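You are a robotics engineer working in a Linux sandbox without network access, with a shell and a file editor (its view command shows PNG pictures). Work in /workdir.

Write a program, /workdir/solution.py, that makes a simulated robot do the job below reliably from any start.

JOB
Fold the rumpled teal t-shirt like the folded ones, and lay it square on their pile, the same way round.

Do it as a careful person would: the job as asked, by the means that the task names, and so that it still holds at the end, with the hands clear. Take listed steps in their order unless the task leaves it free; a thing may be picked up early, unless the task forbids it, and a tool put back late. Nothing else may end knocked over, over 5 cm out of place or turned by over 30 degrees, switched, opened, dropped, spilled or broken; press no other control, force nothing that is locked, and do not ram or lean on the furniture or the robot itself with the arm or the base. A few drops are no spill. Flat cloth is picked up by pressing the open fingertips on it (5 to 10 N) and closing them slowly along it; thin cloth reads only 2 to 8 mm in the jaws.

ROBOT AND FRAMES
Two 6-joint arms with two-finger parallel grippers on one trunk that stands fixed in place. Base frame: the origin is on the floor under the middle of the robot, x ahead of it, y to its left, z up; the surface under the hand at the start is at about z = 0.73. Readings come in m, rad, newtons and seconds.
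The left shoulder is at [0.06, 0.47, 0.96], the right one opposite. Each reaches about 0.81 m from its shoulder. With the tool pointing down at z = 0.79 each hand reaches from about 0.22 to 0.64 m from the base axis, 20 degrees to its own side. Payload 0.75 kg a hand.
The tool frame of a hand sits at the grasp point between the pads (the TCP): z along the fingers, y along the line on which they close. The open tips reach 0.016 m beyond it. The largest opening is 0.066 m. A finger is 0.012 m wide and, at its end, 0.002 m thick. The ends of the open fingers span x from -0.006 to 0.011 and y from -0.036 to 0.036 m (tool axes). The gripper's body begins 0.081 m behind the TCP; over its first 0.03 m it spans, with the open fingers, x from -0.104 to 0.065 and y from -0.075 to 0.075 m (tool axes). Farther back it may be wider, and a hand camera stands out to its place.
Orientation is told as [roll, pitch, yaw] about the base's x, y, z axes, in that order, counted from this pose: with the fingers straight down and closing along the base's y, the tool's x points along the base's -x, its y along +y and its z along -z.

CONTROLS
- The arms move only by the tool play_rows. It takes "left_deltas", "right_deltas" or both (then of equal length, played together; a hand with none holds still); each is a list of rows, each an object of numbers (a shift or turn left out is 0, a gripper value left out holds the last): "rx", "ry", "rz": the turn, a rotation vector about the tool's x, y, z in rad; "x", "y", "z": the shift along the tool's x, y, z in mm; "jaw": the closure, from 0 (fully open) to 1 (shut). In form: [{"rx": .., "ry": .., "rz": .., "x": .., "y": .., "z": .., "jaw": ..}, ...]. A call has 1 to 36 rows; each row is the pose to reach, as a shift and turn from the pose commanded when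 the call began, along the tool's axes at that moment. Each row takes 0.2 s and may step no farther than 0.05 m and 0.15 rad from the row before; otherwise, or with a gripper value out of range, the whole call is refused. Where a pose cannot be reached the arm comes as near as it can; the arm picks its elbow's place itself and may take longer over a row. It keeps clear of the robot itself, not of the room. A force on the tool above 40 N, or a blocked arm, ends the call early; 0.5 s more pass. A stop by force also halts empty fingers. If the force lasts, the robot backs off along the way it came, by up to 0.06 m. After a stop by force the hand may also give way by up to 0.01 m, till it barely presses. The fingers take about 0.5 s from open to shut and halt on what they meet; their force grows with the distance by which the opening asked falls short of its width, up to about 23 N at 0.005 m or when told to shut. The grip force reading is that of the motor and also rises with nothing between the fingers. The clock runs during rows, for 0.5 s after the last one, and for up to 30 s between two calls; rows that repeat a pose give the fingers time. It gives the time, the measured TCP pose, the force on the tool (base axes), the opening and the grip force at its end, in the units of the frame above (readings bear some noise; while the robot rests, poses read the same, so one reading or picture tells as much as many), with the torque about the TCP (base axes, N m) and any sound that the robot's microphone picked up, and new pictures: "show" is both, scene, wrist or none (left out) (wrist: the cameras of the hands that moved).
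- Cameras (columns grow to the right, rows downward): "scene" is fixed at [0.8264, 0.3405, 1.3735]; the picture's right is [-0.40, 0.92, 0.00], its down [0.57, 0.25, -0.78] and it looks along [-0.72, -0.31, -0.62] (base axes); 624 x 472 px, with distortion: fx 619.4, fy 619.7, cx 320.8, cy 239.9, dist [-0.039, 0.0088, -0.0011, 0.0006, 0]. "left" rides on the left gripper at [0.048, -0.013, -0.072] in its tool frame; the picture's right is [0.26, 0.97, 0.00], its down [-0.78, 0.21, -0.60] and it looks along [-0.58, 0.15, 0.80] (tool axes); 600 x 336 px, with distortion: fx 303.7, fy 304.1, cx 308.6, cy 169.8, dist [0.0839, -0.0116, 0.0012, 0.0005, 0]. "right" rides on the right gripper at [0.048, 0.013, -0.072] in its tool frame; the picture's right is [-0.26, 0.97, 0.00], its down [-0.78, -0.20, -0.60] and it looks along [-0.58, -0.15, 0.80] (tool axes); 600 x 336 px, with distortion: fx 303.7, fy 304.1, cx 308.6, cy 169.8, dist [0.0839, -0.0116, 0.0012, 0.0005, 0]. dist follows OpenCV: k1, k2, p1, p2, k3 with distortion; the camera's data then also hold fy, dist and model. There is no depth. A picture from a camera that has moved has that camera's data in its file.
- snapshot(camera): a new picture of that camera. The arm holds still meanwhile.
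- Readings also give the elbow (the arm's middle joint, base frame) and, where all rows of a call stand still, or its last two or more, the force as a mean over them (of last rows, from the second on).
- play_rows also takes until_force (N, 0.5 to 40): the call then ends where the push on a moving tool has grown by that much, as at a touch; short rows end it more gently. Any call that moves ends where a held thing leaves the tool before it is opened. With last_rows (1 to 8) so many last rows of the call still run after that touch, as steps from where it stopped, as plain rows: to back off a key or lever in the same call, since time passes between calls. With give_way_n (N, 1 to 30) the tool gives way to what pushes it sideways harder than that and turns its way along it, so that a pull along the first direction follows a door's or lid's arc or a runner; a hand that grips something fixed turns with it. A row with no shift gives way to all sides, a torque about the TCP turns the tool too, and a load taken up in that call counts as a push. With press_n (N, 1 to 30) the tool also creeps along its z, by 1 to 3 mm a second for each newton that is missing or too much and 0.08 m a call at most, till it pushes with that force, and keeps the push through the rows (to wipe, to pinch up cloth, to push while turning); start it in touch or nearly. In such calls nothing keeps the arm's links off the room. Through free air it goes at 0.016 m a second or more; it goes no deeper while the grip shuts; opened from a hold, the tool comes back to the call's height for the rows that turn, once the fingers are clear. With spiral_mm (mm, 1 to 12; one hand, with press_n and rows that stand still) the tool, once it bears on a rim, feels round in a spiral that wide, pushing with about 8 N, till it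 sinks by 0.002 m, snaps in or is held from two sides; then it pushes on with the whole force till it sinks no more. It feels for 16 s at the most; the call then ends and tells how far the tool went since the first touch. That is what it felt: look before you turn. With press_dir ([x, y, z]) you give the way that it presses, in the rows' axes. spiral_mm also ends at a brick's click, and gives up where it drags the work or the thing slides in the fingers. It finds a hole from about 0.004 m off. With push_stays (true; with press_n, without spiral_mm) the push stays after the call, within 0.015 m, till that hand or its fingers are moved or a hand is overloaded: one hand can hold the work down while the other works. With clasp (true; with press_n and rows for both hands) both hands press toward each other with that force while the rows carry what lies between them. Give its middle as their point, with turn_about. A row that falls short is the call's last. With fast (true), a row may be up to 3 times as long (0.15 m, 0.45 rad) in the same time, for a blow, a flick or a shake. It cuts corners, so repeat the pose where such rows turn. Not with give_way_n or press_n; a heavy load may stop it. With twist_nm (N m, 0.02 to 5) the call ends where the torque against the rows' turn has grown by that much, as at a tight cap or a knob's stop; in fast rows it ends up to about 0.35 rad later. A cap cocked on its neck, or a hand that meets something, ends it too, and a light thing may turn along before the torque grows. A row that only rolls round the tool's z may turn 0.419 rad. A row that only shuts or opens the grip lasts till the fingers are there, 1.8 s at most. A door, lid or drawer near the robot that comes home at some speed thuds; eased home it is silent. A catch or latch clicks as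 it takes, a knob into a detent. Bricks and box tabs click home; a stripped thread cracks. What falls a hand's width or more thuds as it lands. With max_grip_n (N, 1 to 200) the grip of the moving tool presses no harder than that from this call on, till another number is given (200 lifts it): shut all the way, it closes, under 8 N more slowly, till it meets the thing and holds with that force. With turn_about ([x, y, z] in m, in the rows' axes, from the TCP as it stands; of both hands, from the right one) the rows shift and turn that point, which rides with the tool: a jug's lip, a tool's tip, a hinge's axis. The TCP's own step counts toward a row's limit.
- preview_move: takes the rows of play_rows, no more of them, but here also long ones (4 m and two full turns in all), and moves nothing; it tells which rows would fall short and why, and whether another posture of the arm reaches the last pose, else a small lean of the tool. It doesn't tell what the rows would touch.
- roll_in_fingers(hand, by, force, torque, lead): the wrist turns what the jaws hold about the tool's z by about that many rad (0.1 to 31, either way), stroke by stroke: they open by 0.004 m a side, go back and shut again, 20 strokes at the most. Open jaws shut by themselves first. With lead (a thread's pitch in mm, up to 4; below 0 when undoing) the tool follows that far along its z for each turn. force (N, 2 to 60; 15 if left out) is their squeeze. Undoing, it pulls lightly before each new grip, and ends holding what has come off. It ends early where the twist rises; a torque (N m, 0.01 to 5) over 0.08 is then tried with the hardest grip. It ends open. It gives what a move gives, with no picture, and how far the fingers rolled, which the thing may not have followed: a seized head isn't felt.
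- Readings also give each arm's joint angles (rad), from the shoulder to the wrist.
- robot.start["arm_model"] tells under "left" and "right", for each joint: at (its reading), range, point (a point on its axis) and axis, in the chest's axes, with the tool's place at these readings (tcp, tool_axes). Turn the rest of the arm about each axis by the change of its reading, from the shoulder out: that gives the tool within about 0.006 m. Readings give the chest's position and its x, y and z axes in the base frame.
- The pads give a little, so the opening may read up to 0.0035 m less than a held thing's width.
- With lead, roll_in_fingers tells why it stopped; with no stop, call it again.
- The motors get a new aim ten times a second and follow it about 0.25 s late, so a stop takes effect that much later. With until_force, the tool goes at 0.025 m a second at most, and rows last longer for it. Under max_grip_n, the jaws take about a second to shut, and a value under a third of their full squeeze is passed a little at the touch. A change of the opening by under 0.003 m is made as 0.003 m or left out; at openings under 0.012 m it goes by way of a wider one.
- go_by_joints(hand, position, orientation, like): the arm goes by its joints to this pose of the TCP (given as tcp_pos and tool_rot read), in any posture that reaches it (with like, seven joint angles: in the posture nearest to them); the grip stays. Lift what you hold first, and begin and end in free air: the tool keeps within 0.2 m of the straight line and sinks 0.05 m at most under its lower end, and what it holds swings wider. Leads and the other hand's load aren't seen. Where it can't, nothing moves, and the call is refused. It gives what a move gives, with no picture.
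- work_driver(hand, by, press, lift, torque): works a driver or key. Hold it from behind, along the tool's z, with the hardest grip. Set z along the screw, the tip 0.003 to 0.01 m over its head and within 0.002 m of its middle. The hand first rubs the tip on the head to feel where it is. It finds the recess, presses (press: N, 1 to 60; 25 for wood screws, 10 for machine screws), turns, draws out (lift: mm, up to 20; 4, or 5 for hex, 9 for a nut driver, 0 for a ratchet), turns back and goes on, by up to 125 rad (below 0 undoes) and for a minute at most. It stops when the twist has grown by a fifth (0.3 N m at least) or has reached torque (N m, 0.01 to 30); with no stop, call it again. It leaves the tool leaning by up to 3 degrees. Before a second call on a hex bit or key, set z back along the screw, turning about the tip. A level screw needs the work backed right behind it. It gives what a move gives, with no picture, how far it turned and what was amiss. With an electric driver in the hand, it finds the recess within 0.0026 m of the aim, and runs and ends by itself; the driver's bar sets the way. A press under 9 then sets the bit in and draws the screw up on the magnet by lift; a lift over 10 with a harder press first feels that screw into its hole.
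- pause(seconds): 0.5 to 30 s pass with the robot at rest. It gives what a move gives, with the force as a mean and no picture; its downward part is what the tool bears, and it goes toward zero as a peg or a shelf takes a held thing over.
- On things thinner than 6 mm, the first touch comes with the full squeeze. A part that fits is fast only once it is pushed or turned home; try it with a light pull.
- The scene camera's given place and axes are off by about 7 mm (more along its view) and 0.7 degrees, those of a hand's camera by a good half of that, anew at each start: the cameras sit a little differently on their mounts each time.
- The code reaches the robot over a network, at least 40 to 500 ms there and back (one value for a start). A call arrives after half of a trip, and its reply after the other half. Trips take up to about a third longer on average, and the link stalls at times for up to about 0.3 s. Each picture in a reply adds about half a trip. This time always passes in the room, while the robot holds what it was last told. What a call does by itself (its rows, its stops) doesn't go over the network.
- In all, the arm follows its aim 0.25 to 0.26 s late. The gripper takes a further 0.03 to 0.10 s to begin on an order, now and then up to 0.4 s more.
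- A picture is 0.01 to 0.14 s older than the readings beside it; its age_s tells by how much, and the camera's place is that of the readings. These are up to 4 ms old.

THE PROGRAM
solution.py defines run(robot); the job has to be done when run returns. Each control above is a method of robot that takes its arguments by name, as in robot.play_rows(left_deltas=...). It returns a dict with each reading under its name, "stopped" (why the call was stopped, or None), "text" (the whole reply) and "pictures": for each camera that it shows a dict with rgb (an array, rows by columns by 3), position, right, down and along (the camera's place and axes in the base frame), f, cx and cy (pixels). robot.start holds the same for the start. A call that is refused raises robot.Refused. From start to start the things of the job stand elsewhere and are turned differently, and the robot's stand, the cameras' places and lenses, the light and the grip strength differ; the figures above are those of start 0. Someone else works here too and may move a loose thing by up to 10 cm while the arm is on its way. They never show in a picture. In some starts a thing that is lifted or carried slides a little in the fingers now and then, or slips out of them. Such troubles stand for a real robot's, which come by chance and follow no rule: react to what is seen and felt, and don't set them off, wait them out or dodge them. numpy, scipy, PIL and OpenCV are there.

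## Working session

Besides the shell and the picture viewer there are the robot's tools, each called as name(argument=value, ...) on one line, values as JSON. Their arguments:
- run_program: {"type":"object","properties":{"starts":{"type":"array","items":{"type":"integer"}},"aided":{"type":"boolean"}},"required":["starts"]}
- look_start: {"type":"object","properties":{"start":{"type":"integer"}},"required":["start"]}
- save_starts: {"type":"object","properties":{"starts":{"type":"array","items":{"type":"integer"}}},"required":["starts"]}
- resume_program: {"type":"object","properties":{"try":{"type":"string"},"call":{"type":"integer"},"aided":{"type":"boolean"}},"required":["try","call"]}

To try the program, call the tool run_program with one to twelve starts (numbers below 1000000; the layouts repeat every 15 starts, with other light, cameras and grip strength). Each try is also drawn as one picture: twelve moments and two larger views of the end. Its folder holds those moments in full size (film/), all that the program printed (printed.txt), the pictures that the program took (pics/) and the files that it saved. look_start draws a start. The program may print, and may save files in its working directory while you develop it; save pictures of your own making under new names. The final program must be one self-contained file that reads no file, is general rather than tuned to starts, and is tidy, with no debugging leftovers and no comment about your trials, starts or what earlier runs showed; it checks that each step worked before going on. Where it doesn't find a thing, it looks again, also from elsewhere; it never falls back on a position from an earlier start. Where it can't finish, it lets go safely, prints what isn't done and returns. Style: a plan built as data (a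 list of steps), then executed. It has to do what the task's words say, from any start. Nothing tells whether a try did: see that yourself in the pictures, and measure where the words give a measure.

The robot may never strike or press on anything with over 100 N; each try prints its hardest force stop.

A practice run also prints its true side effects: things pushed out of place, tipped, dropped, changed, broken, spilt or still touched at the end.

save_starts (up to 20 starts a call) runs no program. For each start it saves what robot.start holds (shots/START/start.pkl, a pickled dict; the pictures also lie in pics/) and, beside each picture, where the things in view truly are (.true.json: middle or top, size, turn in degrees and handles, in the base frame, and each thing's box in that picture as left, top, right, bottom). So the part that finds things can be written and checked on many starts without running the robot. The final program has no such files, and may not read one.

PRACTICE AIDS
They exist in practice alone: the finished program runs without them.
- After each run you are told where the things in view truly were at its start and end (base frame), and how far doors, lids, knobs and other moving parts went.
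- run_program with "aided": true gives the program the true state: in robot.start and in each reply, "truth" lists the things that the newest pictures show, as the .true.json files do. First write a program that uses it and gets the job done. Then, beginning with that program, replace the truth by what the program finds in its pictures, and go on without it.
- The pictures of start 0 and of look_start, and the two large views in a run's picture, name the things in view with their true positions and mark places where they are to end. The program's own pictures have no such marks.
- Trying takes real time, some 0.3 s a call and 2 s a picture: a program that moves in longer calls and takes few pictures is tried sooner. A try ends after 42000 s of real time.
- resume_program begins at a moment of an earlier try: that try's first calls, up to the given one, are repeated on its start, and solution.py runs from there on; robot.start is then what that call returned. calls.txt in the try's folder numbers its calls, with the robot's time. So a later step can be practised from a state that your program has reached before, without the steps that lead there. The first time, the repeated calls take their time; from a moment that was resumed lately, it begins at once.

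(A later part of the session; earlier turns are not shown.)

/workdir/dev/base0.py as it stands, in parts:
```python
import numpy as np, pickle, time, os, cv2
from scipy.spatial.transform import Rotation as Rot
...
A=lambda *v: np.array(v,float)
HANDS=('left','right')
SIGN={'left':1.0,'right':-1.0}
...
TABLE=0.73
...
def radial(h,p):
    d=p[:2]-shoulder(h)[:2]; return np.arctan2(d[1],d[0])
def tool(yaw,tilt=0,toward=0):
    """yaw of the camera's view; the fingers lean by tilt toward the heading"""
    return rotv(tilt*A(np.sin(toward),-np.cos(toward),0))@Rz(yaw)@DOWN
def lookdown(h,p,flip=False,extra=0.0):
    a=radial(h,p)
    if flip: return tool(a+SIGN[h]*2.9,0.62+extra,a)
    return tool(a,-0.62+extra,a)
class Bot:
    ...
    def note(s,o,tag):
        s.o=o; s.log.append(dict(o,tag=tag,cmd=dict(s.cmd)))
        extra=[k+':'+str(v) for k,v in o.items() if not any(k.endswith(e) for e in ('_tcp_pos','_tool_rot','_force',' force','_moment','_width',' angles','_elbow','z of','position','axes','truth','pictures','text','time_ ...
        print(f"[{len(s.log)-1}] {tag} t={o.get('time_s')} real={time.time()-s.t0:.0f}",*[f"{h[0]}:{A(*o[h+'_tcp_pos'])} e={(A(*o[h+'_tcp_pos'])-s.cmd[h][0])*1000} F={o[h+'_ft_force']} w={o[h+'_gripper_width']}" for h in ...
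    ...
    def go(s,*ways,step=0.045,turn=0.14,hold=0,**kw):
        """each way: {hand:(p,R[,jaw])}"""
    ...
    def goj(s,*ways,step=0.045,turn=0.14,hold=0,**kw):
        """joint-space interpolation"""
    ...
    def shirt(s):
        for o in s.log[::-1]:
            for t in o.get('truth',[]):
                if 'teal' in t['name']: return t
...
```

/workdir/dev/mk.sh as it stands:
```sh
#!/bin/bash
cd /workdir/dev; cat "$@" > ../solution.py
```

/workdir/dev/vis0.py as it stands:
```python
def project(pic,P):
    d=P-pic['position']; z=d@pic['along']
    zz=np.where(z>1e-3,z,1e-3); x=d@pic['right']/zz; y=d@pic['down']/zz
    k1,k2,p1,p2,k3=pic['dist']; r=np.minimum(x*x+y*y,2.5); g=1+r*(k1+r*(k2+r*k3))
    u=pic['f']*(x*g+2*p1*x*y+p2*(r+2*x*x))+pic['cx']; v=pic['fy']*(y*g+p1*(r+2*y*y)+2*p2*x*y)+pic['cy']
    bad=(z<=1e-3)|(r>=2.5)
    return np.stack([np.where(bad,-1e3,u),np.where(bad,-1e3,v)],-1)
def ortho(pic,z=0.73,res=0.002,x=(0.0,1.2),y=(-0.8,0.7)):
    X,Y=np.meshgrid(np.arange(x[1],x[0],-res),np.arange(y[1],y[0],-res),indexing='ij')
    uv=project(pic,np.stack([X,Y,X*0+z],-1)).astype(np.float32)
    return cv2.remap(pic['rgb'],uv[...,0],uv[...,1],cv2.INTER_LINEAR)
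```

run_program(starts=[0,2,3,4,5,7,8,10,11,12,13,14], aided=true)

```text
start 0: the program ran to its end; ended at 12 s after 5 calls; force stops 0; side effects: none; picture: runs/005_start0/film.png
truly, at the start (base frame, m): small teal t-shirt middle [0.417, 0.136, 0.762], its own corners (two of the hem, then the upper outer ends) [[0.346, 0.1, 0.731], [0.409, 0.137, 0.731], [0.502, 0.066, 0.731], [0.335, 0.184, 0.731]], the middle of its top edge [0.503, 0.15, 0.735], 20% lying open; coffee mill middle [0.721, 0.537, 0.982], turned 45.0 degrees
truly, at the end (base frame, m): small teal t-shirt middle [0.417, 0.136, 0.762], its own corners (two of the hem, then the upper outer ends) [[0.346, 0.1, 0.731], [0.409, 0.137, 0.731], [0.502, 0.066, 0.731], [0.335, 0.184, 0.731]], the middle of its top edge [0.503, 0.15, 0.735], 20% lying open; folded orange t-shirt middle [0.772, -0.237, 0.769], turned -40.0 degrees; folded yellow t-shirt middle [0.776, -0.223, 0.748], turned -43.0 degrees; linen board middle [0.772, -0.23, 0.734], turned -42.0 degrees
truly, parts that move: coffee mill drawer slides from 0 (shut) to 70 (open) mm: -0 at the start, -0 to -0 on the way, -0 at the end
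[1] view t=4.6 real=13 l:[0.422 0.249 1.19 ] e=[  2.3  -1.1 -10. ] F=[6.3, -2.5, 3.2] w=0.066 r:[ 0.422 -0.199  1.194] e=[ 1.8  1.1 -5.9] F=[7.9, 6.8, 7.3] w=0.066
[2] view t=6.6 real=20 l:[0.548 0.301 1.202] e=[-2.4  0.8  2.3] F=[-12.9, 4.6, -12.2] w=0.066 r:[ 0.546 -0.302  1.202] e=[-3.9 -1.9  1.8] F=[-15.1, -4.7, -11.1] w=0.066
[3] view t=8.9 real=28 l:[0.352 0.147 1.193] e=[ 2.3 -2.8 -7. ] F=[8.3, -8.2, 9.3] w=0.066 r:[ 0.403 -0.45   1.195] e=[ 3.1  0.  -5.2] F=[9.2, 1.4, 7.7] w=0.066
[4] view t=11.2 real=36 l:[0.497 0.1   1.05 ] e=[-2.9  0.3  0.5] F=[-9.3, 7.2, -3.0] w=0.066 r:[ 0.598 -0.402  1.051] e=[-2.4 -1.9  1. ] F=[-13.5, -2.6, -4.3] w=0.066
[5] snap scene snap

start 2: the program ran to its end; ended at 12 s after 5 calls; force stops 0; side effects: none; picture: runs/005_start2/film.png
truly, at the start (base frame, m): small teal t-shirt middle [0.329, -0.015, 0.762], its own corners (two of the hem, then the upper outer ends) [[0.251, -0.007, 0.731], [0.323, -0.011, 0.731], [0.362, -0.121, 0.731], [0.288, 0.07, 0.731]], the middle of its top edge [0.408, -0.051, 0.735], 21% lying open; folded orange t-shirt middle [0.37, -0.51, 0.769], turned -89.0 degrees; folded yellow t-shirt middle [0.38, -0.506, 0.748], turned -91.0 degrees; linen board middle [0.375, -0.505, 0.734], turned -90.0 degrees
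truly, at the end (base frame, m): small teal t-shirt middle [0.329, -0.015, 0.762], its own corners (two of the hem, then the upper outer ends) [[0.251, -0.007, 0.731], [0.323, -0.011, 0.731], [0.362, -0.121, 0.731], [0.288, 0.07, 0.731]], the middle of its top edge [0.408, -0.051, 0.735], 21% lying open; folded orange t-shirt middle [0.37, -0.51, 0.769], turned -89.0 degrees; folded yellow t-shirt middle [0.38, -0.506, 0.748], turned -91.0 degrees; linen board middle [0.375, -0.505, 0.734], turned -90.0 degrees
[1] view t=4.6 real=11 l:[0.422 0.25  1.195] e=[ 1.6 -0.4 -4.9] F=[9.6, -6.7, 9.2] w=0.0659 r:[ 0.423 -0.2    1.187] e=[  3.2   0.2 -12.9] F=[3.1, 0.6, -2.7] w=0.0659
[2] view t=6.6 real=17 l:[0.548 0.304 1.202] e=[-1.5  3.9  1.5] F=[-2.2, -0.1, 1.7] w=0.0659 r:[ 0.548 -0.3    1.205] e=[-2.4 -0.3  5.4] F=[-7.7, -1.8, -4.8] w=0.0659
[3] view t=8.9 real=23 l:[0.352 0.147 1.196] e=[ 2.3 -2.7 -4.2] F=[8.3, -7.5, 8.4] w=0.0659 r:[ 0.401 -0.452  1.197] e=[ 1.  -2.1 -2.7] F=[9.0, 0.7, 7.7] w=0.0659
[4] view t=11.3 real=29 l:[0.497 0.1   1.052] e=[-2.7 -0.1  1.6] F=[-11.1, 7.0, -3.1] w=0.0659 r:[ 0.597 -0.405  1.053] e=[-2.6 -4.8  2.7] F=[-12.1, -2.1, -3.0] w=0.0659
[5] snap scene snap

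start 3: the program ran to its end; ended at 12 s after 5 calls; force stops 0; side effects: none; picture: runs/005_start3/film.png
truly, at the start (base frame, m): small teal t-shirt middle [0.379, 0.023, 0.762], its own corners (two of the hem, then the upper outer ends) [[0.301, 0.007, 0.731], [0.371, 0.025, 0.731], [0.442, -0.068, 0.731], [0.313, 0.091, 0.731]], the middle of its top edge [0.465, 0.012, 0.735], 21% lying open
truly, at the end (base frame, m): small teal t-shirt middle [0.379, 0.023, 0.762], its own corners (two of the hem, then the upper outer ends) [[0.301, 0.007, 0.731], [0.371, 0.025, 0.731], [0.442, -0.068, 0.731], [0.313, 0.091, 0.731]], the middle of its top edge [0.465, 0.012, 0.735], 21% lying open; folded orange t-shirt middle [0.409, -0.518, 0.769], turned -89.0 degrees; folded yellow t-shirt middle [0.419, -0.514, 0.748], turned -91.0 degrees; linen board middle [0.414, -0.513, 0.734], turned -90.0 degrees
[1] view t=4.7 real=13 l:[0.424 0.249 1.194] e=[ 4.  -0.9 -6.2] F=[11.3, -7.4, 9.8] w=0.066 r:[ 0.424 -0.198  1.188] e=[  4.4   2.2 -11.6] F=[8.2, 5.2, 3.7] w=0.066
[2] view t=6.7 real=21 l:[0.547 0.303 1.2  ] e=[-2.5  2.7  0.2] F=[-9.5, 2.3, -6.1] w=0.066 r:[ 0.549 -0.301  1.201] e=[-1.4 -1.1  1.1] F=[-15.8, -4.9, -11.5] w=0.066
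[3] view t=9.2 real=29 l:[0.354 0.149 1.193] e=[ 4.5 -0.8 -7.1] F=[9.4, -9.4, 9.9] w=0.066 r:[ 0.404 -0.453  1.194] e=[ 3.8 -2.5 -5.6] F=[9.2, 1.8, 8.7] w=0.066
[4] view t=11.7 real=38 l:[0.497 0.103 1.052] e=[-3.4  2.8  1.6] F=[-11.9, 9.6, -4.0] w=0.066 r:[ 0.598 -0.403  1.048] e=[-2.  -2.7 -1.6] F=[-13.3, -1.9, -3.1] w=0.066
[5] snap scene snap

start 4: the program ran to its end; ended at 11 s after 5 calls; force stops 0; side effects: none; picture: runs/005_start4/film.png
truly, at the start (base frame, m): small teal t-shirt middle [0.448, -0.013, 0.762], its own corners (two of the hem, then the upper outer ends) [[0.386, -0.063, 0.731], [0.441, -0.014, 0.731], [0.546, -0.064, 0.731], [0.359, 0.017, 0.731]], the middle of its top edge [0.529, 0.017, 0.735], 21% lying open; folded orange t-shirt middle [0.793, -0.356, 0.769], turned -45.0 degrees; folded yellow t-shirt middle [0.798, -0.347, 0.748], turned -48.0 degrees; linen board middle [0.794, -0.349, 0.734], turned -46.0 degrees
truly, at the end (base frame, m): small teal t-shirt middle [0.448, -0.013, 0.762], its own corners (two of the hem, then the upper outer ends) [[0.386, -0.063, 0.731], [0.441, -0.014, 0.731], [0.546, -0.064, 0.731], [0.359, 0.017, 0.731]], the middle of its top edge [0.529, 0.017, 0.735], 21% lying open; folded orange t-shirt middle [0.793, -0.356, 0.769], turned -45.0 degrees; folded yellow t-shirt middle [0.798, -0.347, 0.748], turned -48.0 degrees; linen board middle [0.794, -0.349, 0.734], turned -46.0 degrees
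truly, parts that move: pepper mill crank turns from 0 (shut) to 360 (open) degrees: 0 at the start, 0 to 0 on the way, 0 at the end; coffee mill drawer slides from 0 (shut) to 70 (open) mm: -0 at the start, -0 to -0 on the way, -0 at the end
[1] view t=4.6 real=13 l:[0.423 0.25  1.196] e=[ 2.6 -0.1 -4.4] F=[9.9, -7.2, 9.3] w=0.066 r:[ 0.422 -0.198  1.188] e=[  1.9   1.9 -11.8] F=[0.9, -1.0, -3.0] w=0.066
[2] view t=6.4 real=20 l:[0.548 0.301 1.202] e=[-1.9  1.4  2. ] F=[-16.9, 5.1, -15.1] w=0.066 r:[ 0.545 -0.299  1.204] e=[-4.7  1.2  4.5] F=[-14.0, -4.2, -11.1] w=0.066
[3] view t=8.6 real=28 l:[0.352 0.148 1.195] e=[ 2.5 -1.8 -4.9] F=[9.8, -10.1, 10.6] w=0.066 r:[ 0.401 -0.45   1.197] e=[ 1.1 -0.4 -2.7] F=[6.9, 2.4, 8.7] w=0.066
[4] view t=10.9 real=36 l:[0.498 0.1   1.052] e=[-2.2 -0.4  2.5] F=[-9.2, 5.8, -1.9] w=0.066 r:[ 0.596 -0.401  1.052] e=[-4.3 -1.1  2. ] F=[-12.2, -2.1, -3.4] w=0.066
[5] snap scene snap

start 5: the program ran to its end; ended at 11 s after 5 calls; force stops 0; side effects: none; picture: runs/005_start5/film.png
truly, at the start (base frame, m): small teal t-shirt middle [0.391, 0.019, 0.762], its own corners (two of the hem, then the upper outer ends) [[0.316, -0.006, 0.731], [0.384, 0.02, 0.731], [0.465, -0.064, 0.731], [0.319, 0.079, 0.731]], the middle of its top edge [0.478, 0.018, 0.735], 21% lying open; folded orange t-shirt middle [0.378, -0.513, 0.769], turned -88.0 degrees
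truly, at the end (base frame, m): small teal t-shirt middle [0.391, 0.019, 0.762], its own corners (two of the hem, then the upper outer ends) [[0.316, -0.006, 0.731], [0.384, 0.02, 0.731], [0.465, -0.064, 0.731], [0.319, 0.079, 0.731]], the middle of its top edge [0.478, 0.018, 0.735], 21% lying open; folded orange t-shirt middle [0.378, -0.513, 0.769], turned -88.0 degrees; folded yellow t-shirt middle [0.388, -0.508, 0.748], turned -91.0 degrees; linen board middle [0.383, -0.508, 0.734], turned -89.0 degrees
[1] view t=4.6 real=13 l:[0.422 0.251 1.194] e=[ 2.4  0.7 -5.9] F=[7.9, -5.7, 5.6] w=0.0659 r:[ 0.424 -0.2    1.186] e=[  3.6  -0.1 -13.6] F=[0.2, 1.0, -4.2] w=0.0659
[2] view t=6.4 real=20 l:[0.548 0.302 1.2  ] e=[-1.7  2.4  0.4] F=[-16.1, 4.3, -13.5] w=0.0659 r:[ 0.546 -0.301  1.203] e=[-4.  -1.3  2.8] F=[-13.8, -4.4, -11.6] w=0.0659
[3] view t=8.6 real=28 l:[0.353 0.149 1.196] e=[ 2.9 -0.6 -4.3] F=[8.9, -7.8, 9.6] w=0.0659 r:[ 0.403 -0.453  1.197] e=[ 3.1 -3.1 -2.8] F=[8.2, -0.6, 8.6] w=0.0659
[4] view t=10.8 real=35 l:[0.495 0.099 1.054] e=[-5.3 -1.1  4.3] F=[-5.5, 5.9, -1.2] w=0.0659 r:[ 0.595 -0.403  1.046] e=[-4.8 -2.9 -3.5] F=[-10.9, -1.7, -2.9] w=0.0659
[5] snap scene snap

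start 7: the program ran to its end; ended at 13 s after 5 calls; force stops 0; side effects: none; picture: runs/005_start7/film.png
truly, at the start (base frame, m): small teal t-shirt middle [0.47, -0.016, 0.762], its own corners (two of the hem, then the upper outer ends) [[0.445, -0.091, 0.731], [0.464, -0.021, 0.731], [0.58, -0.005, 0.731], [0.378, -0.039, 0.731]], the middle of its top edge [0.521, 0.054, 0.735], 21% lying open
truly, at the end (base frame, m): small teal t-shirt middle [0.47, -0.016, 0.762], its own corners (two of the hem, then the upper outer ends) [[0.445, -0.091, 0.731], [0.464, -0.021, 0.731], [0.58, -0.005, 0.731], [0.378, -0.039, 0.731]], the middle of its top edge [0.521, 0.054, 0.735], 21% lying open; folded orange t-shirt middle [0.781, -0.375, 0.769], turned -43.0 degrees; folded yellow t-shirt middle [0.785, -0.365, 0.748], turned -46.0 degrees; linen board middle [0.781, -0.368, 0.734], turned -44.0 degrees
truly, parts that move: pepper mill crank turns from 0 (shut) to 360 (open) degrees: 0 at the start, 0 to 0 on the way, 0 at the end; coffee mill drawer slides from 0 (shut) to 70 (open) mm: -0 at the start, -0 to -0 on the way, -0 at the end
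[1] view t=4.7 real=13 l:[0.423 0.248 1.195] e=[ 2.6 -2.3 -5.2] F=[8.4, -6.1, 8.0] w=0.0661 r:[ 0.422 -0.199  1.188] e=[  1.7   1.3 -11.6] F=[3.5, 2.9, 0.1] w=0.0661
[2] view t=6.9 real=21 l:[0.546 0.3   1.197] e=[-4.1  0.5 -2.6] F=[-14.6, 4.3, -12.6] w=0.0661 r:[ 0.549 -0.301  1.2  ] e=[-1.3 -0.7  0.2] F=[-14.7, -4.4, -13.5] w=0.0661
[3] view t=9.4 real=30 l:[0.352 0.149 1.194] e=[ 1.8 -1.1 -5.8] F=[9.6, -8.7, 9.2] w=0.0661 r:[ 0.402 -0.451  1.196] e=[ 2.4 -0.9 -3.9] F=[9.0, 1.5, 8.7] w=0.0661
[4] view t=12.1 real=38 l:[0.495 0.103 1.052] e=[-4.7  3.   2.2] F=[-10.9, 9.0, -4.7] w=0.0661 r:[ 0.596 -0.399  1.048] e=[-3.7  1.  -1.6] F=[-12.4, -1.7, -3.4] w=0.0661
[5] snap scene snap

start 8: the program ran to its end; ended at 12 s after 5 calls; force stops 0; side effects: none; picture: runs/005_start8/film.png
truly, at the start (base frame, m): small teal t-shirt middle [0.351, 0.192, 0.762], its own corners (two of the hem, then the upper outer ends) [[0.275, 0.168, 0.731], [0.343, 0.194, 0.731], [0.422, 0.108, 0.731], [0.279, 0.253, 0.731]], the middle of its top edge [0.437, 0.19, 0.735], 21% lying open; folded orange t-shirt middle [0.37, -0.31, 0.769], turned -89.0 degrees; folded yellow t-shirt middle [0.38, -0.305, 0.748], turned -91.0 degrees; linen board middle [0.375, -0.305, 0.734], turned -90.0 degrees
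truly, at the end (base frame, m): small teal t-shirt middle [0.351, 0.192, 0.762], its own corners (two of the hem, then the upper outer ends) [[0.275, 0.168, 0.731], [0.343, 0.194, 0.731], [0.422, 0.108, 0.731], [0.279, 0.253, 0.731]], the middle of its top edge [0.437, 0.19, 0.735], 21% lying open; folded orange t-shirt middle [0.37, -0.31, 0.769], turned -89.0 degrees; folded yellow t-shirt middle [0.38, -0.305, 0.748], turned -91.0 degrees; linen board middle [0.375, -0.305, 0.734], turned -90.0 degrees
[1] view t=4.8 real=13 l:[0.424 0.249 1.187] e=[  3.7  -1.  -13.2] F=[3.6, -1.3, -1.8] w=0.066 r:[ 0.421 -0.199  1.196] e=[ 1.5  0.6 -4.3] F=[9.8, 7.5, 9.4] w=0.066
[2] view t=6.8 real=19 l:[0.545 0.301 1.202] e=[-5.   1.3  1.8] F=[-10.4, 2.3, -7.3] w=0.066 r:[ 0.547 -0.305  1.203] e=[-2.9 -5.4  2.9] F=[-10.3, -2.3, -7.3] w=0.066
[3] view t=9.1 real=26 l:[0.352 0.147 1.189] e=[  2.3  -2.9 -11.1] F=[9.0, -9.5, 9.0] w=0.066 r:[ 0.401 -0.454  1.196] e=[ 1.1 -4.  -3.8] F=[9.2, 0.8, 8.8] w=0.066
[4] view t=11.5 real=32 l:[0.497 0.102 1.048] e=[-3.   2.  -2.1] F=[-11.2, 7.8, -2.9] w=0.066 r:[ 0.598 -0.404  1.05 ] e=[-1.6 -3.8  0.2] F=[-9.6, -1.0, -2.5] w=0.066
[5] snap scene snap

start 10: the program ran to its end; ended at 14 s after 5 calls; force stops 0; side effects: none; picture: runs/005_start10/film.png
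truly, at the start (base frame, m): small teal t-shirt middle [0.43, 0.09, 0.762], its own corners (two of the hem, then the upper outer ends) [[0.356, 0.119, 0.731], [0.426, 0.096, 0.731], [0.436, -0.02, 0.731], [0.412, 0.183, 0.731]], the middle of its top edge [0.498, 0.036, 0.735], 21% lying open; folded orange t-shirt middle [0.479, -0.411, 0.769], turned -93.0 degrees; folded yellow t-shirt middle [0.489, -0.411, 0.748], turned -95.0 degrees
truly, at the end (base frame, m): small teal t-shirt middle [0.43, 0.09, 0.762], its own corners (two of the hem, then the upper outer ends) [[0.356, 0.119, 0.731], [0.426, 0.096, 0.731], [0.436, -0.02, 0.731], [0.412, 0.183, 0.731]], the middle of its top edge [0.498, 0.036, 0.735], 21% lying open; folded orange t-shirt middle [0.479, -0.411, 0.769], turned -93.0 degrees; folded yellow t-shirt middle [0.489, -0.411, 0.748], turned -95.0 degrees; linen board middle [0.484, -0.407, 0.734], turned -94.0 degrees
[1] view t=4.7 real=12 l:[0.42  0.247 1.188] e=[ -0.4  -2.7 -12.2] F=[1.1, -0.7, -4.2] w=0.066 r:[ 0.421 -0.198  1.194] e=[ 0.9  2.4 -6.4] F=[8.3, 6.6, 7.6] w=0.066
[2] view t=7.1 real=18 l:[0.545 0.299 1.205] e=[-5.  -0.7  5.2] F=[-14.7, 5.2, -12.0] w=0.066 r:[ 0.549 -0.303  1.202] e=[-1.1 -3.   2.2] F=[-15.1, -5.1, -13.1] w=0.066
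[3] view t=9.9 real=27 l:[0.353 0.147 1.194] e=[ 3.3 -3.4 -5.7] F=[5.7, -6.3, 2.8] w=0.066 r:[ 0.402 -0.452  1.198] e=[ 1.5 -1.6 -1.5] F=[8.5, 0.9, 8.6] w=0.066
[4] view t=12.7 real=34 l:[0.494 0.103 1.05 ] e=[-5.7  3.   0. ] F=[-11.6, 9.5, -3.8] w=0.066 r:[ 0.595 -0.401  1.047] e=[-4.7 -1.  -2.9] F=[-13.0, -2.2, -4.2] w=0.066
[5] snap scene snap

start 11: the program ran to its end; ended at 11 s after 5 calls; force stops 0; side effects: none; picture: runs/005_start11/film.png
truly, at the start (base frame, m): small teal t-shirt middle [0.495, 0.141, 0.762], its own corners (two of the hem, then the upper outer ends) [[0.424, 0.105, 0.731], [0.487, 0.142, 0.731], [0.58, 0.07, 0.731], [0.414, 0.19, 0.731]], the middle of its top edge [0.581, 0.153, 0.735], 21% lying open; folded orange t-shirt middle [0.442, -0.314, 0.769], turned -91.0 degrees; folded yellow t-shirt middle [0.452, -0.313, 0.748], turned -94.0 degrees; linen board middle [0.448, -0.31, 0.734], turned -92.0 degrees
truly, at the end (base frame, m): small teal t-shirt middle [0.495, 0.141, 0.762], its own corners (two of the hem, then the upper outer ends) [[0.424, 0.105, 0.731], [0.487, 0.142, 0.731], [0.58, 0.07, 0.731], [0.414, 0.19, 0.731]], the middle of its top edge [0.581, 0.153, 0.735], 21% lying open; folded orange t-shirt middle [0.442, -0.314, 0.769], turned -91.0 degrees; folded yellow t-shirt middle [0.452, -0.313, 0.748], turned -94.0 degrees; linen board middle [0.448, -0.31, 0.734], turned -92.0 degrees
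[1] view t=4.6 real=11 l:[0.421 0.247 1.187] e=[  1.2  -3.3 -13. ] F=[1.7, 0.7, -4.9] w=0.066 r:[ 0.422 -0.199  1.196] e=[ 2.2  0.6 -4.5] F=[10.9, 8.8, 9.7] w=0.066
[2] view t=6.5 real=16 l:[0.545 0.299 1.201] e=[-5.1 -1.   0.6] F=[-15.3, 5.3, -13.9] w=0.066 r:[ 0.548 -0.306  1.203] e=[-2.1 -5.7  3. ] F=[-15.2, -3.6, -13.5] w=0.066
[3] view t=8.7 real=23 l:[0.353 0.145 1.192] e=[ 2.6 -5.3 -8.1] F=[10.1, -10.4, 9.7] w=0.066 r:[ 0.402 -0.453  1.197] e=[ 1.5 -3.4 -2.9] F=[8.0, 2.1, 9.8] w=0.066
[4] view t=11.0 real=29 l:[0.496 0.101 1.049] e=[-3.5  1.  -1.4] F=[-11.8, 10.2, -4.2] w=0.066 r:[ 0.595 -0.402  1.048] e=[-4.6 -2.4 -1.8] F=[-11.6, -1.9, -3.6] w=0.066
[5] snap scene snap

start 12: the program ran to its end; ended at 12 s after 5 calls; force stops 0; side effects: none; picture: runs/005_start12/film.png
truly, at the start (base frame, m): small teal t-shirt middle [0.343, -0.004, 0.762], its own corners (two of the hem, then the upper outer ends) [[0.264, 0.002, 0.731], [0.337, 0.0, 0.731], [0.379, -0.109, 0.731], [0.299, 0.08, 0.731]], the middle of its top edge [0.423, -0.038, 0.735], 20% lying open
truly, at the end (base frame, m): small teal t-shirt middle [0.343, -0.004, 0.762], its own corners (two of the hem, then the upper outer ends) [[0.264, 0.002, 0.731], [0.337, 0.0, 0.731], [0.379, -0.109, 0.731], [0.299, 0.08, 0.731]], the middle of its top edge [0.423, -0.038, 0.735], 20% lying open; folded orange t-shirt middle [0.378, -0.515, 0.769], turned -90.0 degrees; folded yellow t-shirt middle [0.388, -0.512, 0.748], turned -93.0 degrees; linen board middle [0.383, -0.51, 0.734], turned -91.0 degrees; coffee mill middle [0.89, 0.07, 0.982], turned 0.0 degrees
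truly, parts that move: coffee mill drawer slides from 0 (shut) to 70 (open) mm: -0 at the start, -0 to -0 on the way, -0 at the end
[1] view t=4.6 real=13 l:[0.423 0.249 1.194] e=[ 3.4 -1.3 -6. ] F=[9.7, -6.7, 9.5] w=0.0659 r:[ 0.422 -0.199  1.188] e=[  2.3   1.5 -12.3] F=[1.3, 1.3, -4.0] w=0.0659
[2] view t=6.6 real=20 l:[0.548 0.301 1.201] e=[-1.8  1.2  1. ] F=[-11.1, 3.5, -8.4] w=0.0659 r:[ 0.548 -0.303  1.202] e=[-2.2 -2.7  2.1] F=[-13.7, -2.9, -11.0] w=0.0659
[3] view t=9.0 real=29 l:[0.353 0.148 1.195] e=[ 3.1 -2.  -5.3] F=[8.9, -8.1, 9.8] w=0.0659 r:[ 0.403 -0.452  1.195] e=[ 2.6 -1.7 -4.8] F=[8.2, 1.0, 7.2] w=0.0659
[4] view t=11.4 real=37 l:[0.497 0.101 1.053] e=[-3.   1.2  2.6] F=[-11.7, 9.3, -4.8] w=0.0659 r:[ 0.597 -0.402  1.05 ] e=[-2.9 -2.3  0.3] F=[-11.1, -1.9, -2.1] w=0.0659
[5] snap scene snap

start 13: the program ran to its end; ended at 12 s after 5 calls; force stops 0; side effects: none; picture: runs/005_start13/film.png
truly, at the start (base frame, m): small teal t-shirt middle [0.343, 0.196, 0.762], its own corners (two of the hem, then the upper outer ends) [[0.263, 0.198, 0.731], [0.336, 0.2, 0.731], [0.384, 0.094, 0.731], [0.294, 0.277, 0.731]], the middle of its top edge [0.425, 0.167, 0.735], 21% lying open; folded orange t-shirt middle [0.379, -0.308, 0.769], turned -90.0 degrees; folded yellow t-shirt middle [0.389, -0.305, 0.748], turned -92.0 degrees; linen board middle [0.384, -0.303, 0.734], turned -91.0 degrees
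truly, at the end (base frame, m): small teal t-shirt middle [0.343, 0.196, 0.762], its own corners (two of the hem, then the upper outer ends) [[0.263, 0.198, 0.731], [0.336, 0.2, 0.731], [0.384, 0.094, 0.731], [0.294, 0.277, 0.731]], the middle of its top edge [0.425, 0.167, 0.735], 21% lying open; folded orange t-shirt middle [0.379, -0.308, 0.769], turned -90.0 degrees; folded yellow t-shirt middle [0.389, -0.305, 0.748], turned -92.0 degrees; linen board middle [0.384, -0.303, 0.734], turned -91.0 degrees
[1] view t=4.6 real=12 l:[0.423 0.247 1.187] e=[  2.8  -2.5 -13.3] F=[1.2, -0.2, -2.8] w=0.066 r:[ 0.422 -0.199  1.194] e=[ 2.5  1.  -5.7] F=[9.3, 8.2, 8.7] w=0.066
[2] view t=6.6 real=17 l:[0.547 0.3   1.201] e=[-2.6  0.4  1. ] F=[-13.0, 3.9, -10.5] w=0.066 r:[ 0.549 -0.305  1.2  ] e=[-0.9 -5.  -0.1] F=[-14.9, -4.0, -11.9] w=0.066
[3] view t=8.9 real=24 l:[0.351 0.148 1.191] e=[ 1.1 -2.4 -9.2] F=[9.2, -9.2, 9.0] w=0.066 r:[ 0.404 -0.455  1.193] e=[ 3.6 -4.6 -7. ] F=[9.2, 2.5, 7.7] w=0.066
[4] view t=11.3 real=31 l:[0.498 0.102 1.051] e=[-2.1  2.1  0.6] F=[-11.5, 8.9, -3.0] w=0.066 r:[ 0.596 -0.402  1.048] e=[-4.4 -2.  -2.4] F=[-12.0, -2.1, -2.6] w=0.066
[5] snap scene snap

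start 14: the program ran to its end; ended at 13 s after 5 calls; force stops 0; side effects: none; picture: runs/005_start14/film.png
truly, at the start (base frame, m): small teal t-shirt middle [0.448, -0.113, 0.762], its own corners (two of the hem, then the upper outer ends) [[0.377, -0.147, 0.731], [0.441, -0.112, 0.731], [0.532, -0.186, 0.731], [0.368, -0.063, 0.731]], the middle of its top edge [0.534, -0.102, 0.735], 21% lying open
truly, at the end (base frame, m): small teal t-shirt middle [0.448, -0.113, 0.762], its own corners (two of the hem, then the upper outer ends) [[0.377, -0.147, 0.731], [0.441, -0.112, 0.731], [0.532, -0.186, 0.731], [0.368, -0.063, 0.731]], the middle of its top edge [0.534, -0.102, 0.735], 21% lying open; folded orange t-shirt middle [0.423, -0.559, 0.769], turned -90.0 degrees; folded yellow t-shirt middle [0.433, -0.556, 0.748], turned -93.0 degrees; linen board middle [0.428, -0.555, 0.734], turned -91.0 degrees
[1] view t=4.7 real=11 l:[0.422 0.249 1.193] e=[ 2.1 -1.1 -6.6] F=[10.5, -7.2, 9.6] w=0.066 r:[ 0.421 -0.198  1.187] e=[  1.    2.  -13.1] F=[-1.0, -0.4, -6.3] w=0.066
[2] view t=7.0 real=17 l:[0.547 0.302 1.203] e=[-2.7  2.5  3.1] F=[-14.9, 4.1, -13.6] w=0.066 r:[ 0.548 -0.298  1.199] e=[-1.9  1.9 -0.9] F=[-16.1, -5.7, -13.3] w=0.066
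[3] view t=9.7 real=24 l:[0.353 0.146 1.193] e=[ 2.6 -4.3 -7.2] F=[9.2, -8.2, 10.1] w=0.066 r:[ 0.4   -0.451  1.197] e=[-0.3 -1.  -2.9] F=[9.1, 2.0, 8.4] w=0.066
[4] view t=12.4 real=32 l:[0.497 0.102 1.054] e=[-3.   1.9  3.6] F=[-11.3, 8.9, -4.6] w=0.066 r:[ 0.598 -0.401  1.049] e=[-2.2 -0.6 -1.4] F=[-14.1, -1.5, -4.0] w=0.066
[5] snap scene snap
```

```bash
cd /workdir; ls -l --time-style=full-iso runs/*/log.pkl
```

```text
-rw-r--r-- 1 agent agent 12586394 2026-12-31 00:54:05.031470135 +0000 runs/003_start1/log.pkl
-rw-r--r-- 1 agent agent 12316597 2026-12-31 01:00:26.895480723 +0000 runs/004_start1/log.pkl
-rw-r--r-- 1 agent agent  7838702 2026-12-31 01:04:05.087486773 +0000 runs/005_start0/log.pkl
-rw-r--r-- 1 agent agent  7838504 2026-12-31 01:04:56.344406736 +0000 runs/005_start10/log.pkl
-rw-r--r-- 1 agent agent  7838965 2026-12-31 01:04:52.807488096 +0000 runs/005_start11/log.pkl
-rw-r--r-- 1 agent agent  7838734 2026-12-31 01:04:06.623641178 +0000 runs/005_start12/log.pkl
-rw-r--r-- 1 agent agent  7838667 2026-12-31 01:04:52.387488084 +0000 runs/005_start13/log.pkl
-rw-r--r-- 1 agent agent  7838236 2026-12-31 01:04:54.659488147 +0000 runs/005_start14/log.pkl
-rw-r--r-- 1 agent agent  7838638 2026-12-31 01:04:55.116913253 +0000 runs/005_start2/log.pkl
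-rw-r--r-- 1 agent agent  7838200 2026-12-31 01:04:07.507955120 +0000 runs/005_start3/log.pkl
-rw-r--r-- 1 agent agent  7839510 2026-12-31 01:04:04.719945358 +0000 runs/005_start4/log.pkl
-rw-r--r-- 1 agent agent  7838385 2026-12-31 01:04:04.071486744 +0000 runs/005_start5/log.pkl
-rw-r--r-- 1 agent agent  7839095 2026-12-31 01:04:08.499486867 +0000 runs/005_start7/log.pkl
-rw-r--r-- 1 agent agent  7838802 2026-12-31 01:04:57.691488231 +0000 runs/005_start8/log.pkl
```

```bash
cd /workdir/dev && cat > t1.py <<'E'
exec(open('base0.py').read()); exec(open('vis0.py').read())
tiles=[]
for s in (0,4,7,2,8,11,14,10):
    log=pickle.load(open(f'../runs/005_start{s}/log.pkl','rb'))
    acc=0;w=0
    for o in log[1:4]:
        for c,p in o['pictures'].items():
            im=ortho(p,res=0.004,x=(0,1.3),y=(-0.8,0.7)).astype(float)
            m=(im.max(-1)>75)[...,None]*1.0+1e-3*(im.max(-1)>0)[...,None]
            acc=acc+im*m; w=w+m
    im=(acc/(w+1e-9)).astype(np.uint8)[:,:,::-1].copy()
    px=lambda x,y:(int((0.7-y)/0.004),int((1.3-x)/0.004))
    for g in np.arange(0,1.3,0.2): cv2.line(im,px(g,0.7),px(g,-0.8),(255,255,255),1)
    for g in np.arange(-0.8,0.7,0.2): cv2.line(im,px(0,g),px(1.3,g),(255,255,255) if abs(g)>0.01 else (0,0,255),1)
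    for y in (0.47,-0.47):
        for r in (0.605,0.74): cv2.circle(im,px(0.06,y),int(r/0.004),(255,0,0),1)
    cv2.putText(im,str(s),(5,25),0,1,(0,0,255),2); tiles.append(im)
cv2.imwrite('../viz/a.png',np.vstack([np.hstack(tiles[:4]),np.hstack(tiles[4:])]))
E
python3 t1.py
```

```text
(no output)
```

View /workdir/viz/a.png

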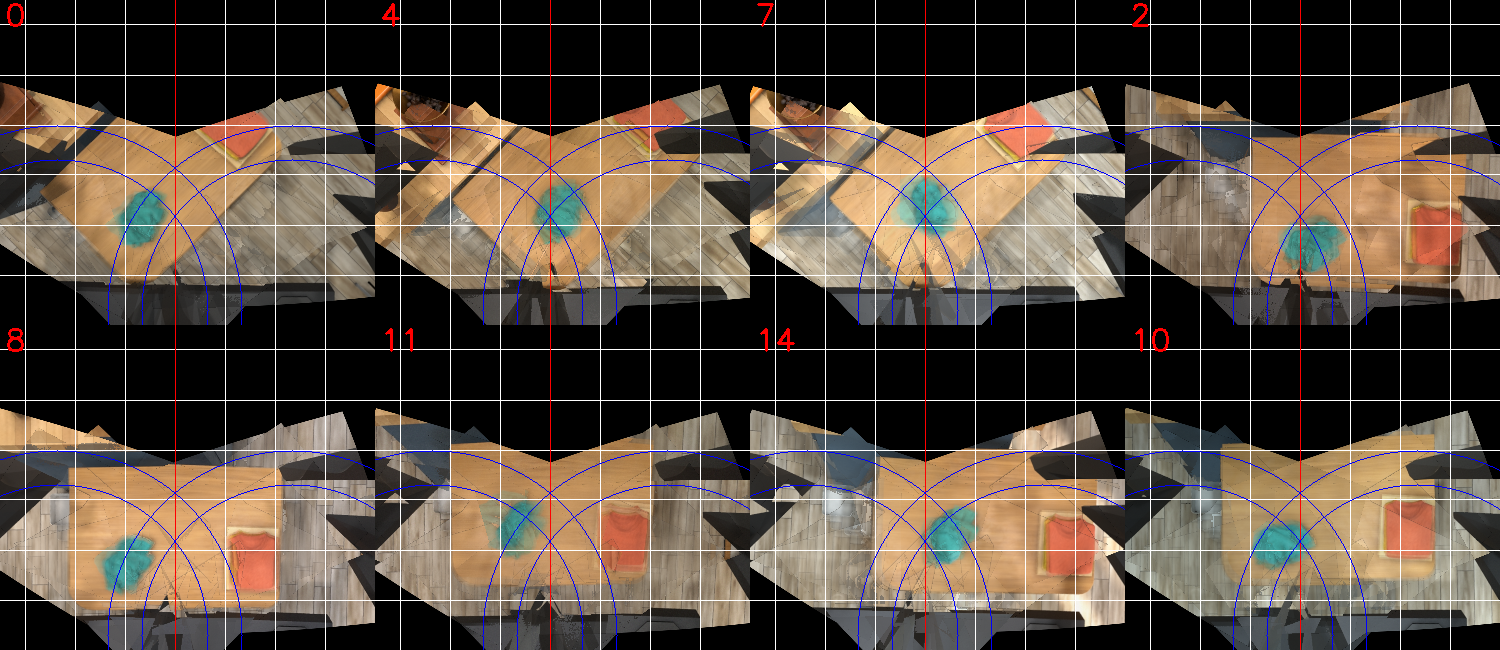

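```bash
cd /workdir/dev && cat > t2.py <<'E'
exec(open('base0.py').read()); exec(open('vis0.py').read())
tiles=[]
for s,i,c in ((10,4,'left'),(5,4,'left'),(4,5,'scene'),(8,1,'left'),(5,5,'scene'),(11,4,'left')):
    log=pickle.load(open(f'../runs/005_start{s}/log.pkl','rb'))
    t=log[0]['truth'][0]; cx,cy,_=t['centre']
    im=ortho(log[i]['pictures'][c],res=0.0008,x=(cx-0.2,cx+0.2),y=(cy-0.2,cy+0.2))[:500,:500,::-1].copy()
    for k,p in enumerate(t['own_corners']+[t['neck']]):
        q=(int((cy+0.2-p[1])/0.0008),int((cx+0.2-p[0])/0.0008)); cv2.circle(im,q,4,(0,0,255),-1); cv2.putText(im,str(k),q,0,0.8,(0,0,255),2)
    tiles.append(im)
cv2.imwrite('../viz/a.png',np.vstack([np.hstack(tiles[:3]),np.hstack(tiles[3:])]))
E
python3 t2.py
```

```text
(no output)
```

View /workdir/viz/a.png

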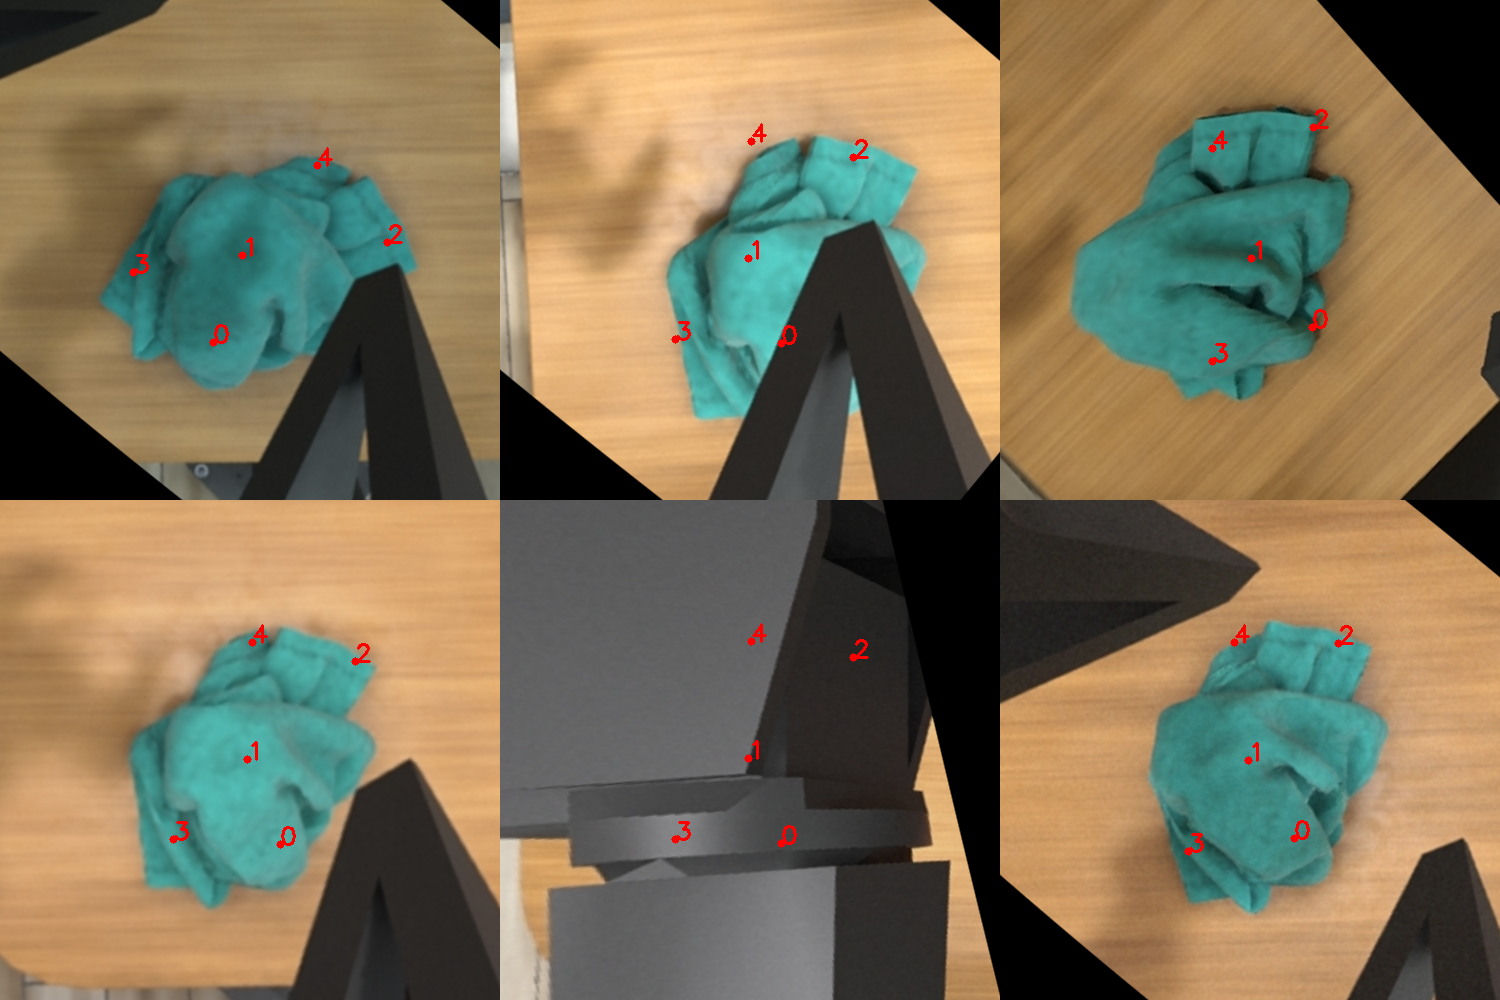

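```bash
cd /workdir/dev && cat > t3.py <<'E'
exec(open('base0.py').read()); exec(open('vis0.py').read())
tiles=[]
for s in (2,5,12,13):
    p=pickle.load(open(f'../shots/{s}/start.pkl','rb'))['pictures']['scene']
    im=cv2.convertScaleAbs(p['rgb'][:,:,::-1],alpha=1.6)
    for x,z,c in ((0.16,0.833,(0,0,255)),(0.18,0.833,(0,255,0)),(0.20,0.833,(255,0,0))):
        uv=project(p,np.array([[x,y,z] for y in np.linspace(-0.6,0.6,40)]))
        for q in uv: cv2.circle(im,tuple(q.astype(int)),1,c,-1)
    tiles.append(im)
cv2.imwrite('../viz/a.png',np.vstack([np.hstack(tiles[:2]),np.hstack(tiles[2:])]))
E
python3 t3.py
```

```text
(no output)
```

View /workdir/viz/a.png

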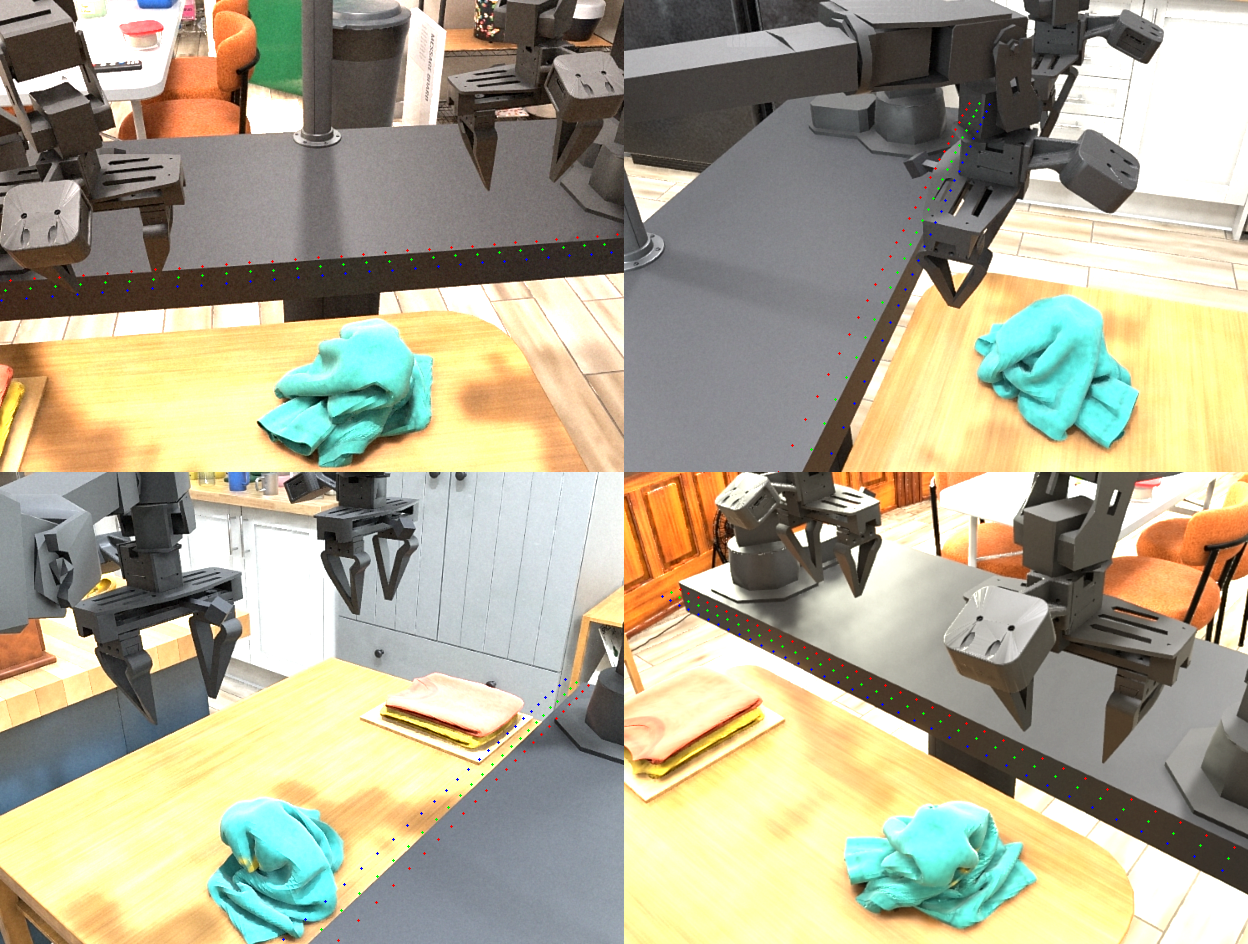

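```bash
cd /workdir/dev && python3 - <<'E'
s=open('base0.py').read()
s=s.replace("import numpy as np, pickle, time, os, cv2","import numpy as np, pickle, time, os, cv2, builtins\nSTART=int(os.getcwd().split('start')[-1].split('_')[0]) if 'start' in os.getcwd() else 0\ndef say(*a): builtins.print(*a,flush=True)\nif 'runs' in os.getcwd():\n    def print(*a,**k):\n        with open('trace.txt','a') as f: builtins.print(*a,file=f)")
open('base0.py','w').write(s)
E
cat > e3.py <<'E'
def view(b,l=(0.42,0.15,1.2),r=(0.42,-0.2,1.2),show='both'):
    pl=A(*l); pr=A(*r)
    return b.goj({'left':(pl,lookdown('left',pl,True)),'right':(pr,lookdown('right',pr,True))},show=show,tag='view')
def main(b):
    V=START//15
    t=b.shirt(); c=A(*t['centre']); oc=np.array(t['own_corners'])
    u=oc[2]-oc[3]; u[2]=0; u/=np.linalg.norm(u); v=A(-u[1],u[0],0); c[2]=TABLE+0.016
    G={'right':c+0.101*u+0.003*v,'left':c-0.092*u-0.029*v}
    R={h:tool(radial(h,G[h]),0.3,radial(h,G[h])) for h in HANDS}
    Z=A(0,0,1); j0=[0.3,0.3,0.3,0.5,0,0][V]
    b.goj({h:(G[h]+0.12*Z,R[h],j0) for h in HANDS},tag='hover')
    b.go({h:(G[h]+0.04*Z,R[h]) for h in HANDS},tag='hover',show='wrist')
    if V in(0,3,4):
        b.go({h:(G[h]-0.02*Z,R[h]) for h in HANDS},tag='down',step=0.02)
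        b.go({'left':(None,None,1),'right':(None,None,1),'n':4},tag='shut',show='wrist')
    elif V==1:
        b.go({h:(G[h]-0.005*Z,R[h]) for h in HANDS},tag='down',step=0.02)
        b.go({'left':(None,None,1),'right':(None,None,1),'n':1},tag='shut',show='wrist')
    else:
        b.go({h:(G[h]+0.0*Z,R[h]) for h in HANDS},tag='down',step=0.02)
        b.go({'left':(None,None,j0),'right':(None,None,j0),'n':3},{'left':(None,None,1),'right':(None,None,1),'n':5},tag='shut',show='wrist',press_n=7)
    yc=-0.1
    def hold(x,z,w,tilt):
        return {h:(A(x,yc+SIGN[h]*w/2,z),tool(radial(h,A(x,yc+SIGN[h]*w/2,z)),tilt,radial(h,A(x,yc+SIGN[h]*w/2,z)))) for h in HANDS}
    b.go(hold(0.35,1.0,0.25,0.5),hold(0.35,1.2,0.36,0.9),tag='lift',show='both')
    W=[0.42,0.45,0.48,0.42,0.45,0.48][V]
    b.go(hold(0.35,1.2,W,0.9),tag='spread',show='both',step=0.02)
    say(V,b.shirt(),b.o['left_gripper_width'],b.o['right_gripper_width'])
    b.go(hold(0.66,1.2,W,1.2),hold(0.6,1.03,W,1.0),hold(0.27,0.77,W,0.3),tag='lay',show='scene')
    b.go({'left':(None,None,0),'right':(None,None,0),'n':1},hold(0.3,0.9,W+0.05,0.3),tag='open')
    view(b)
    say(V,b.shirt(),time.time()-b.t0)
E
./mk.sh base0.py e3.py
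```

```text
(no output)
```

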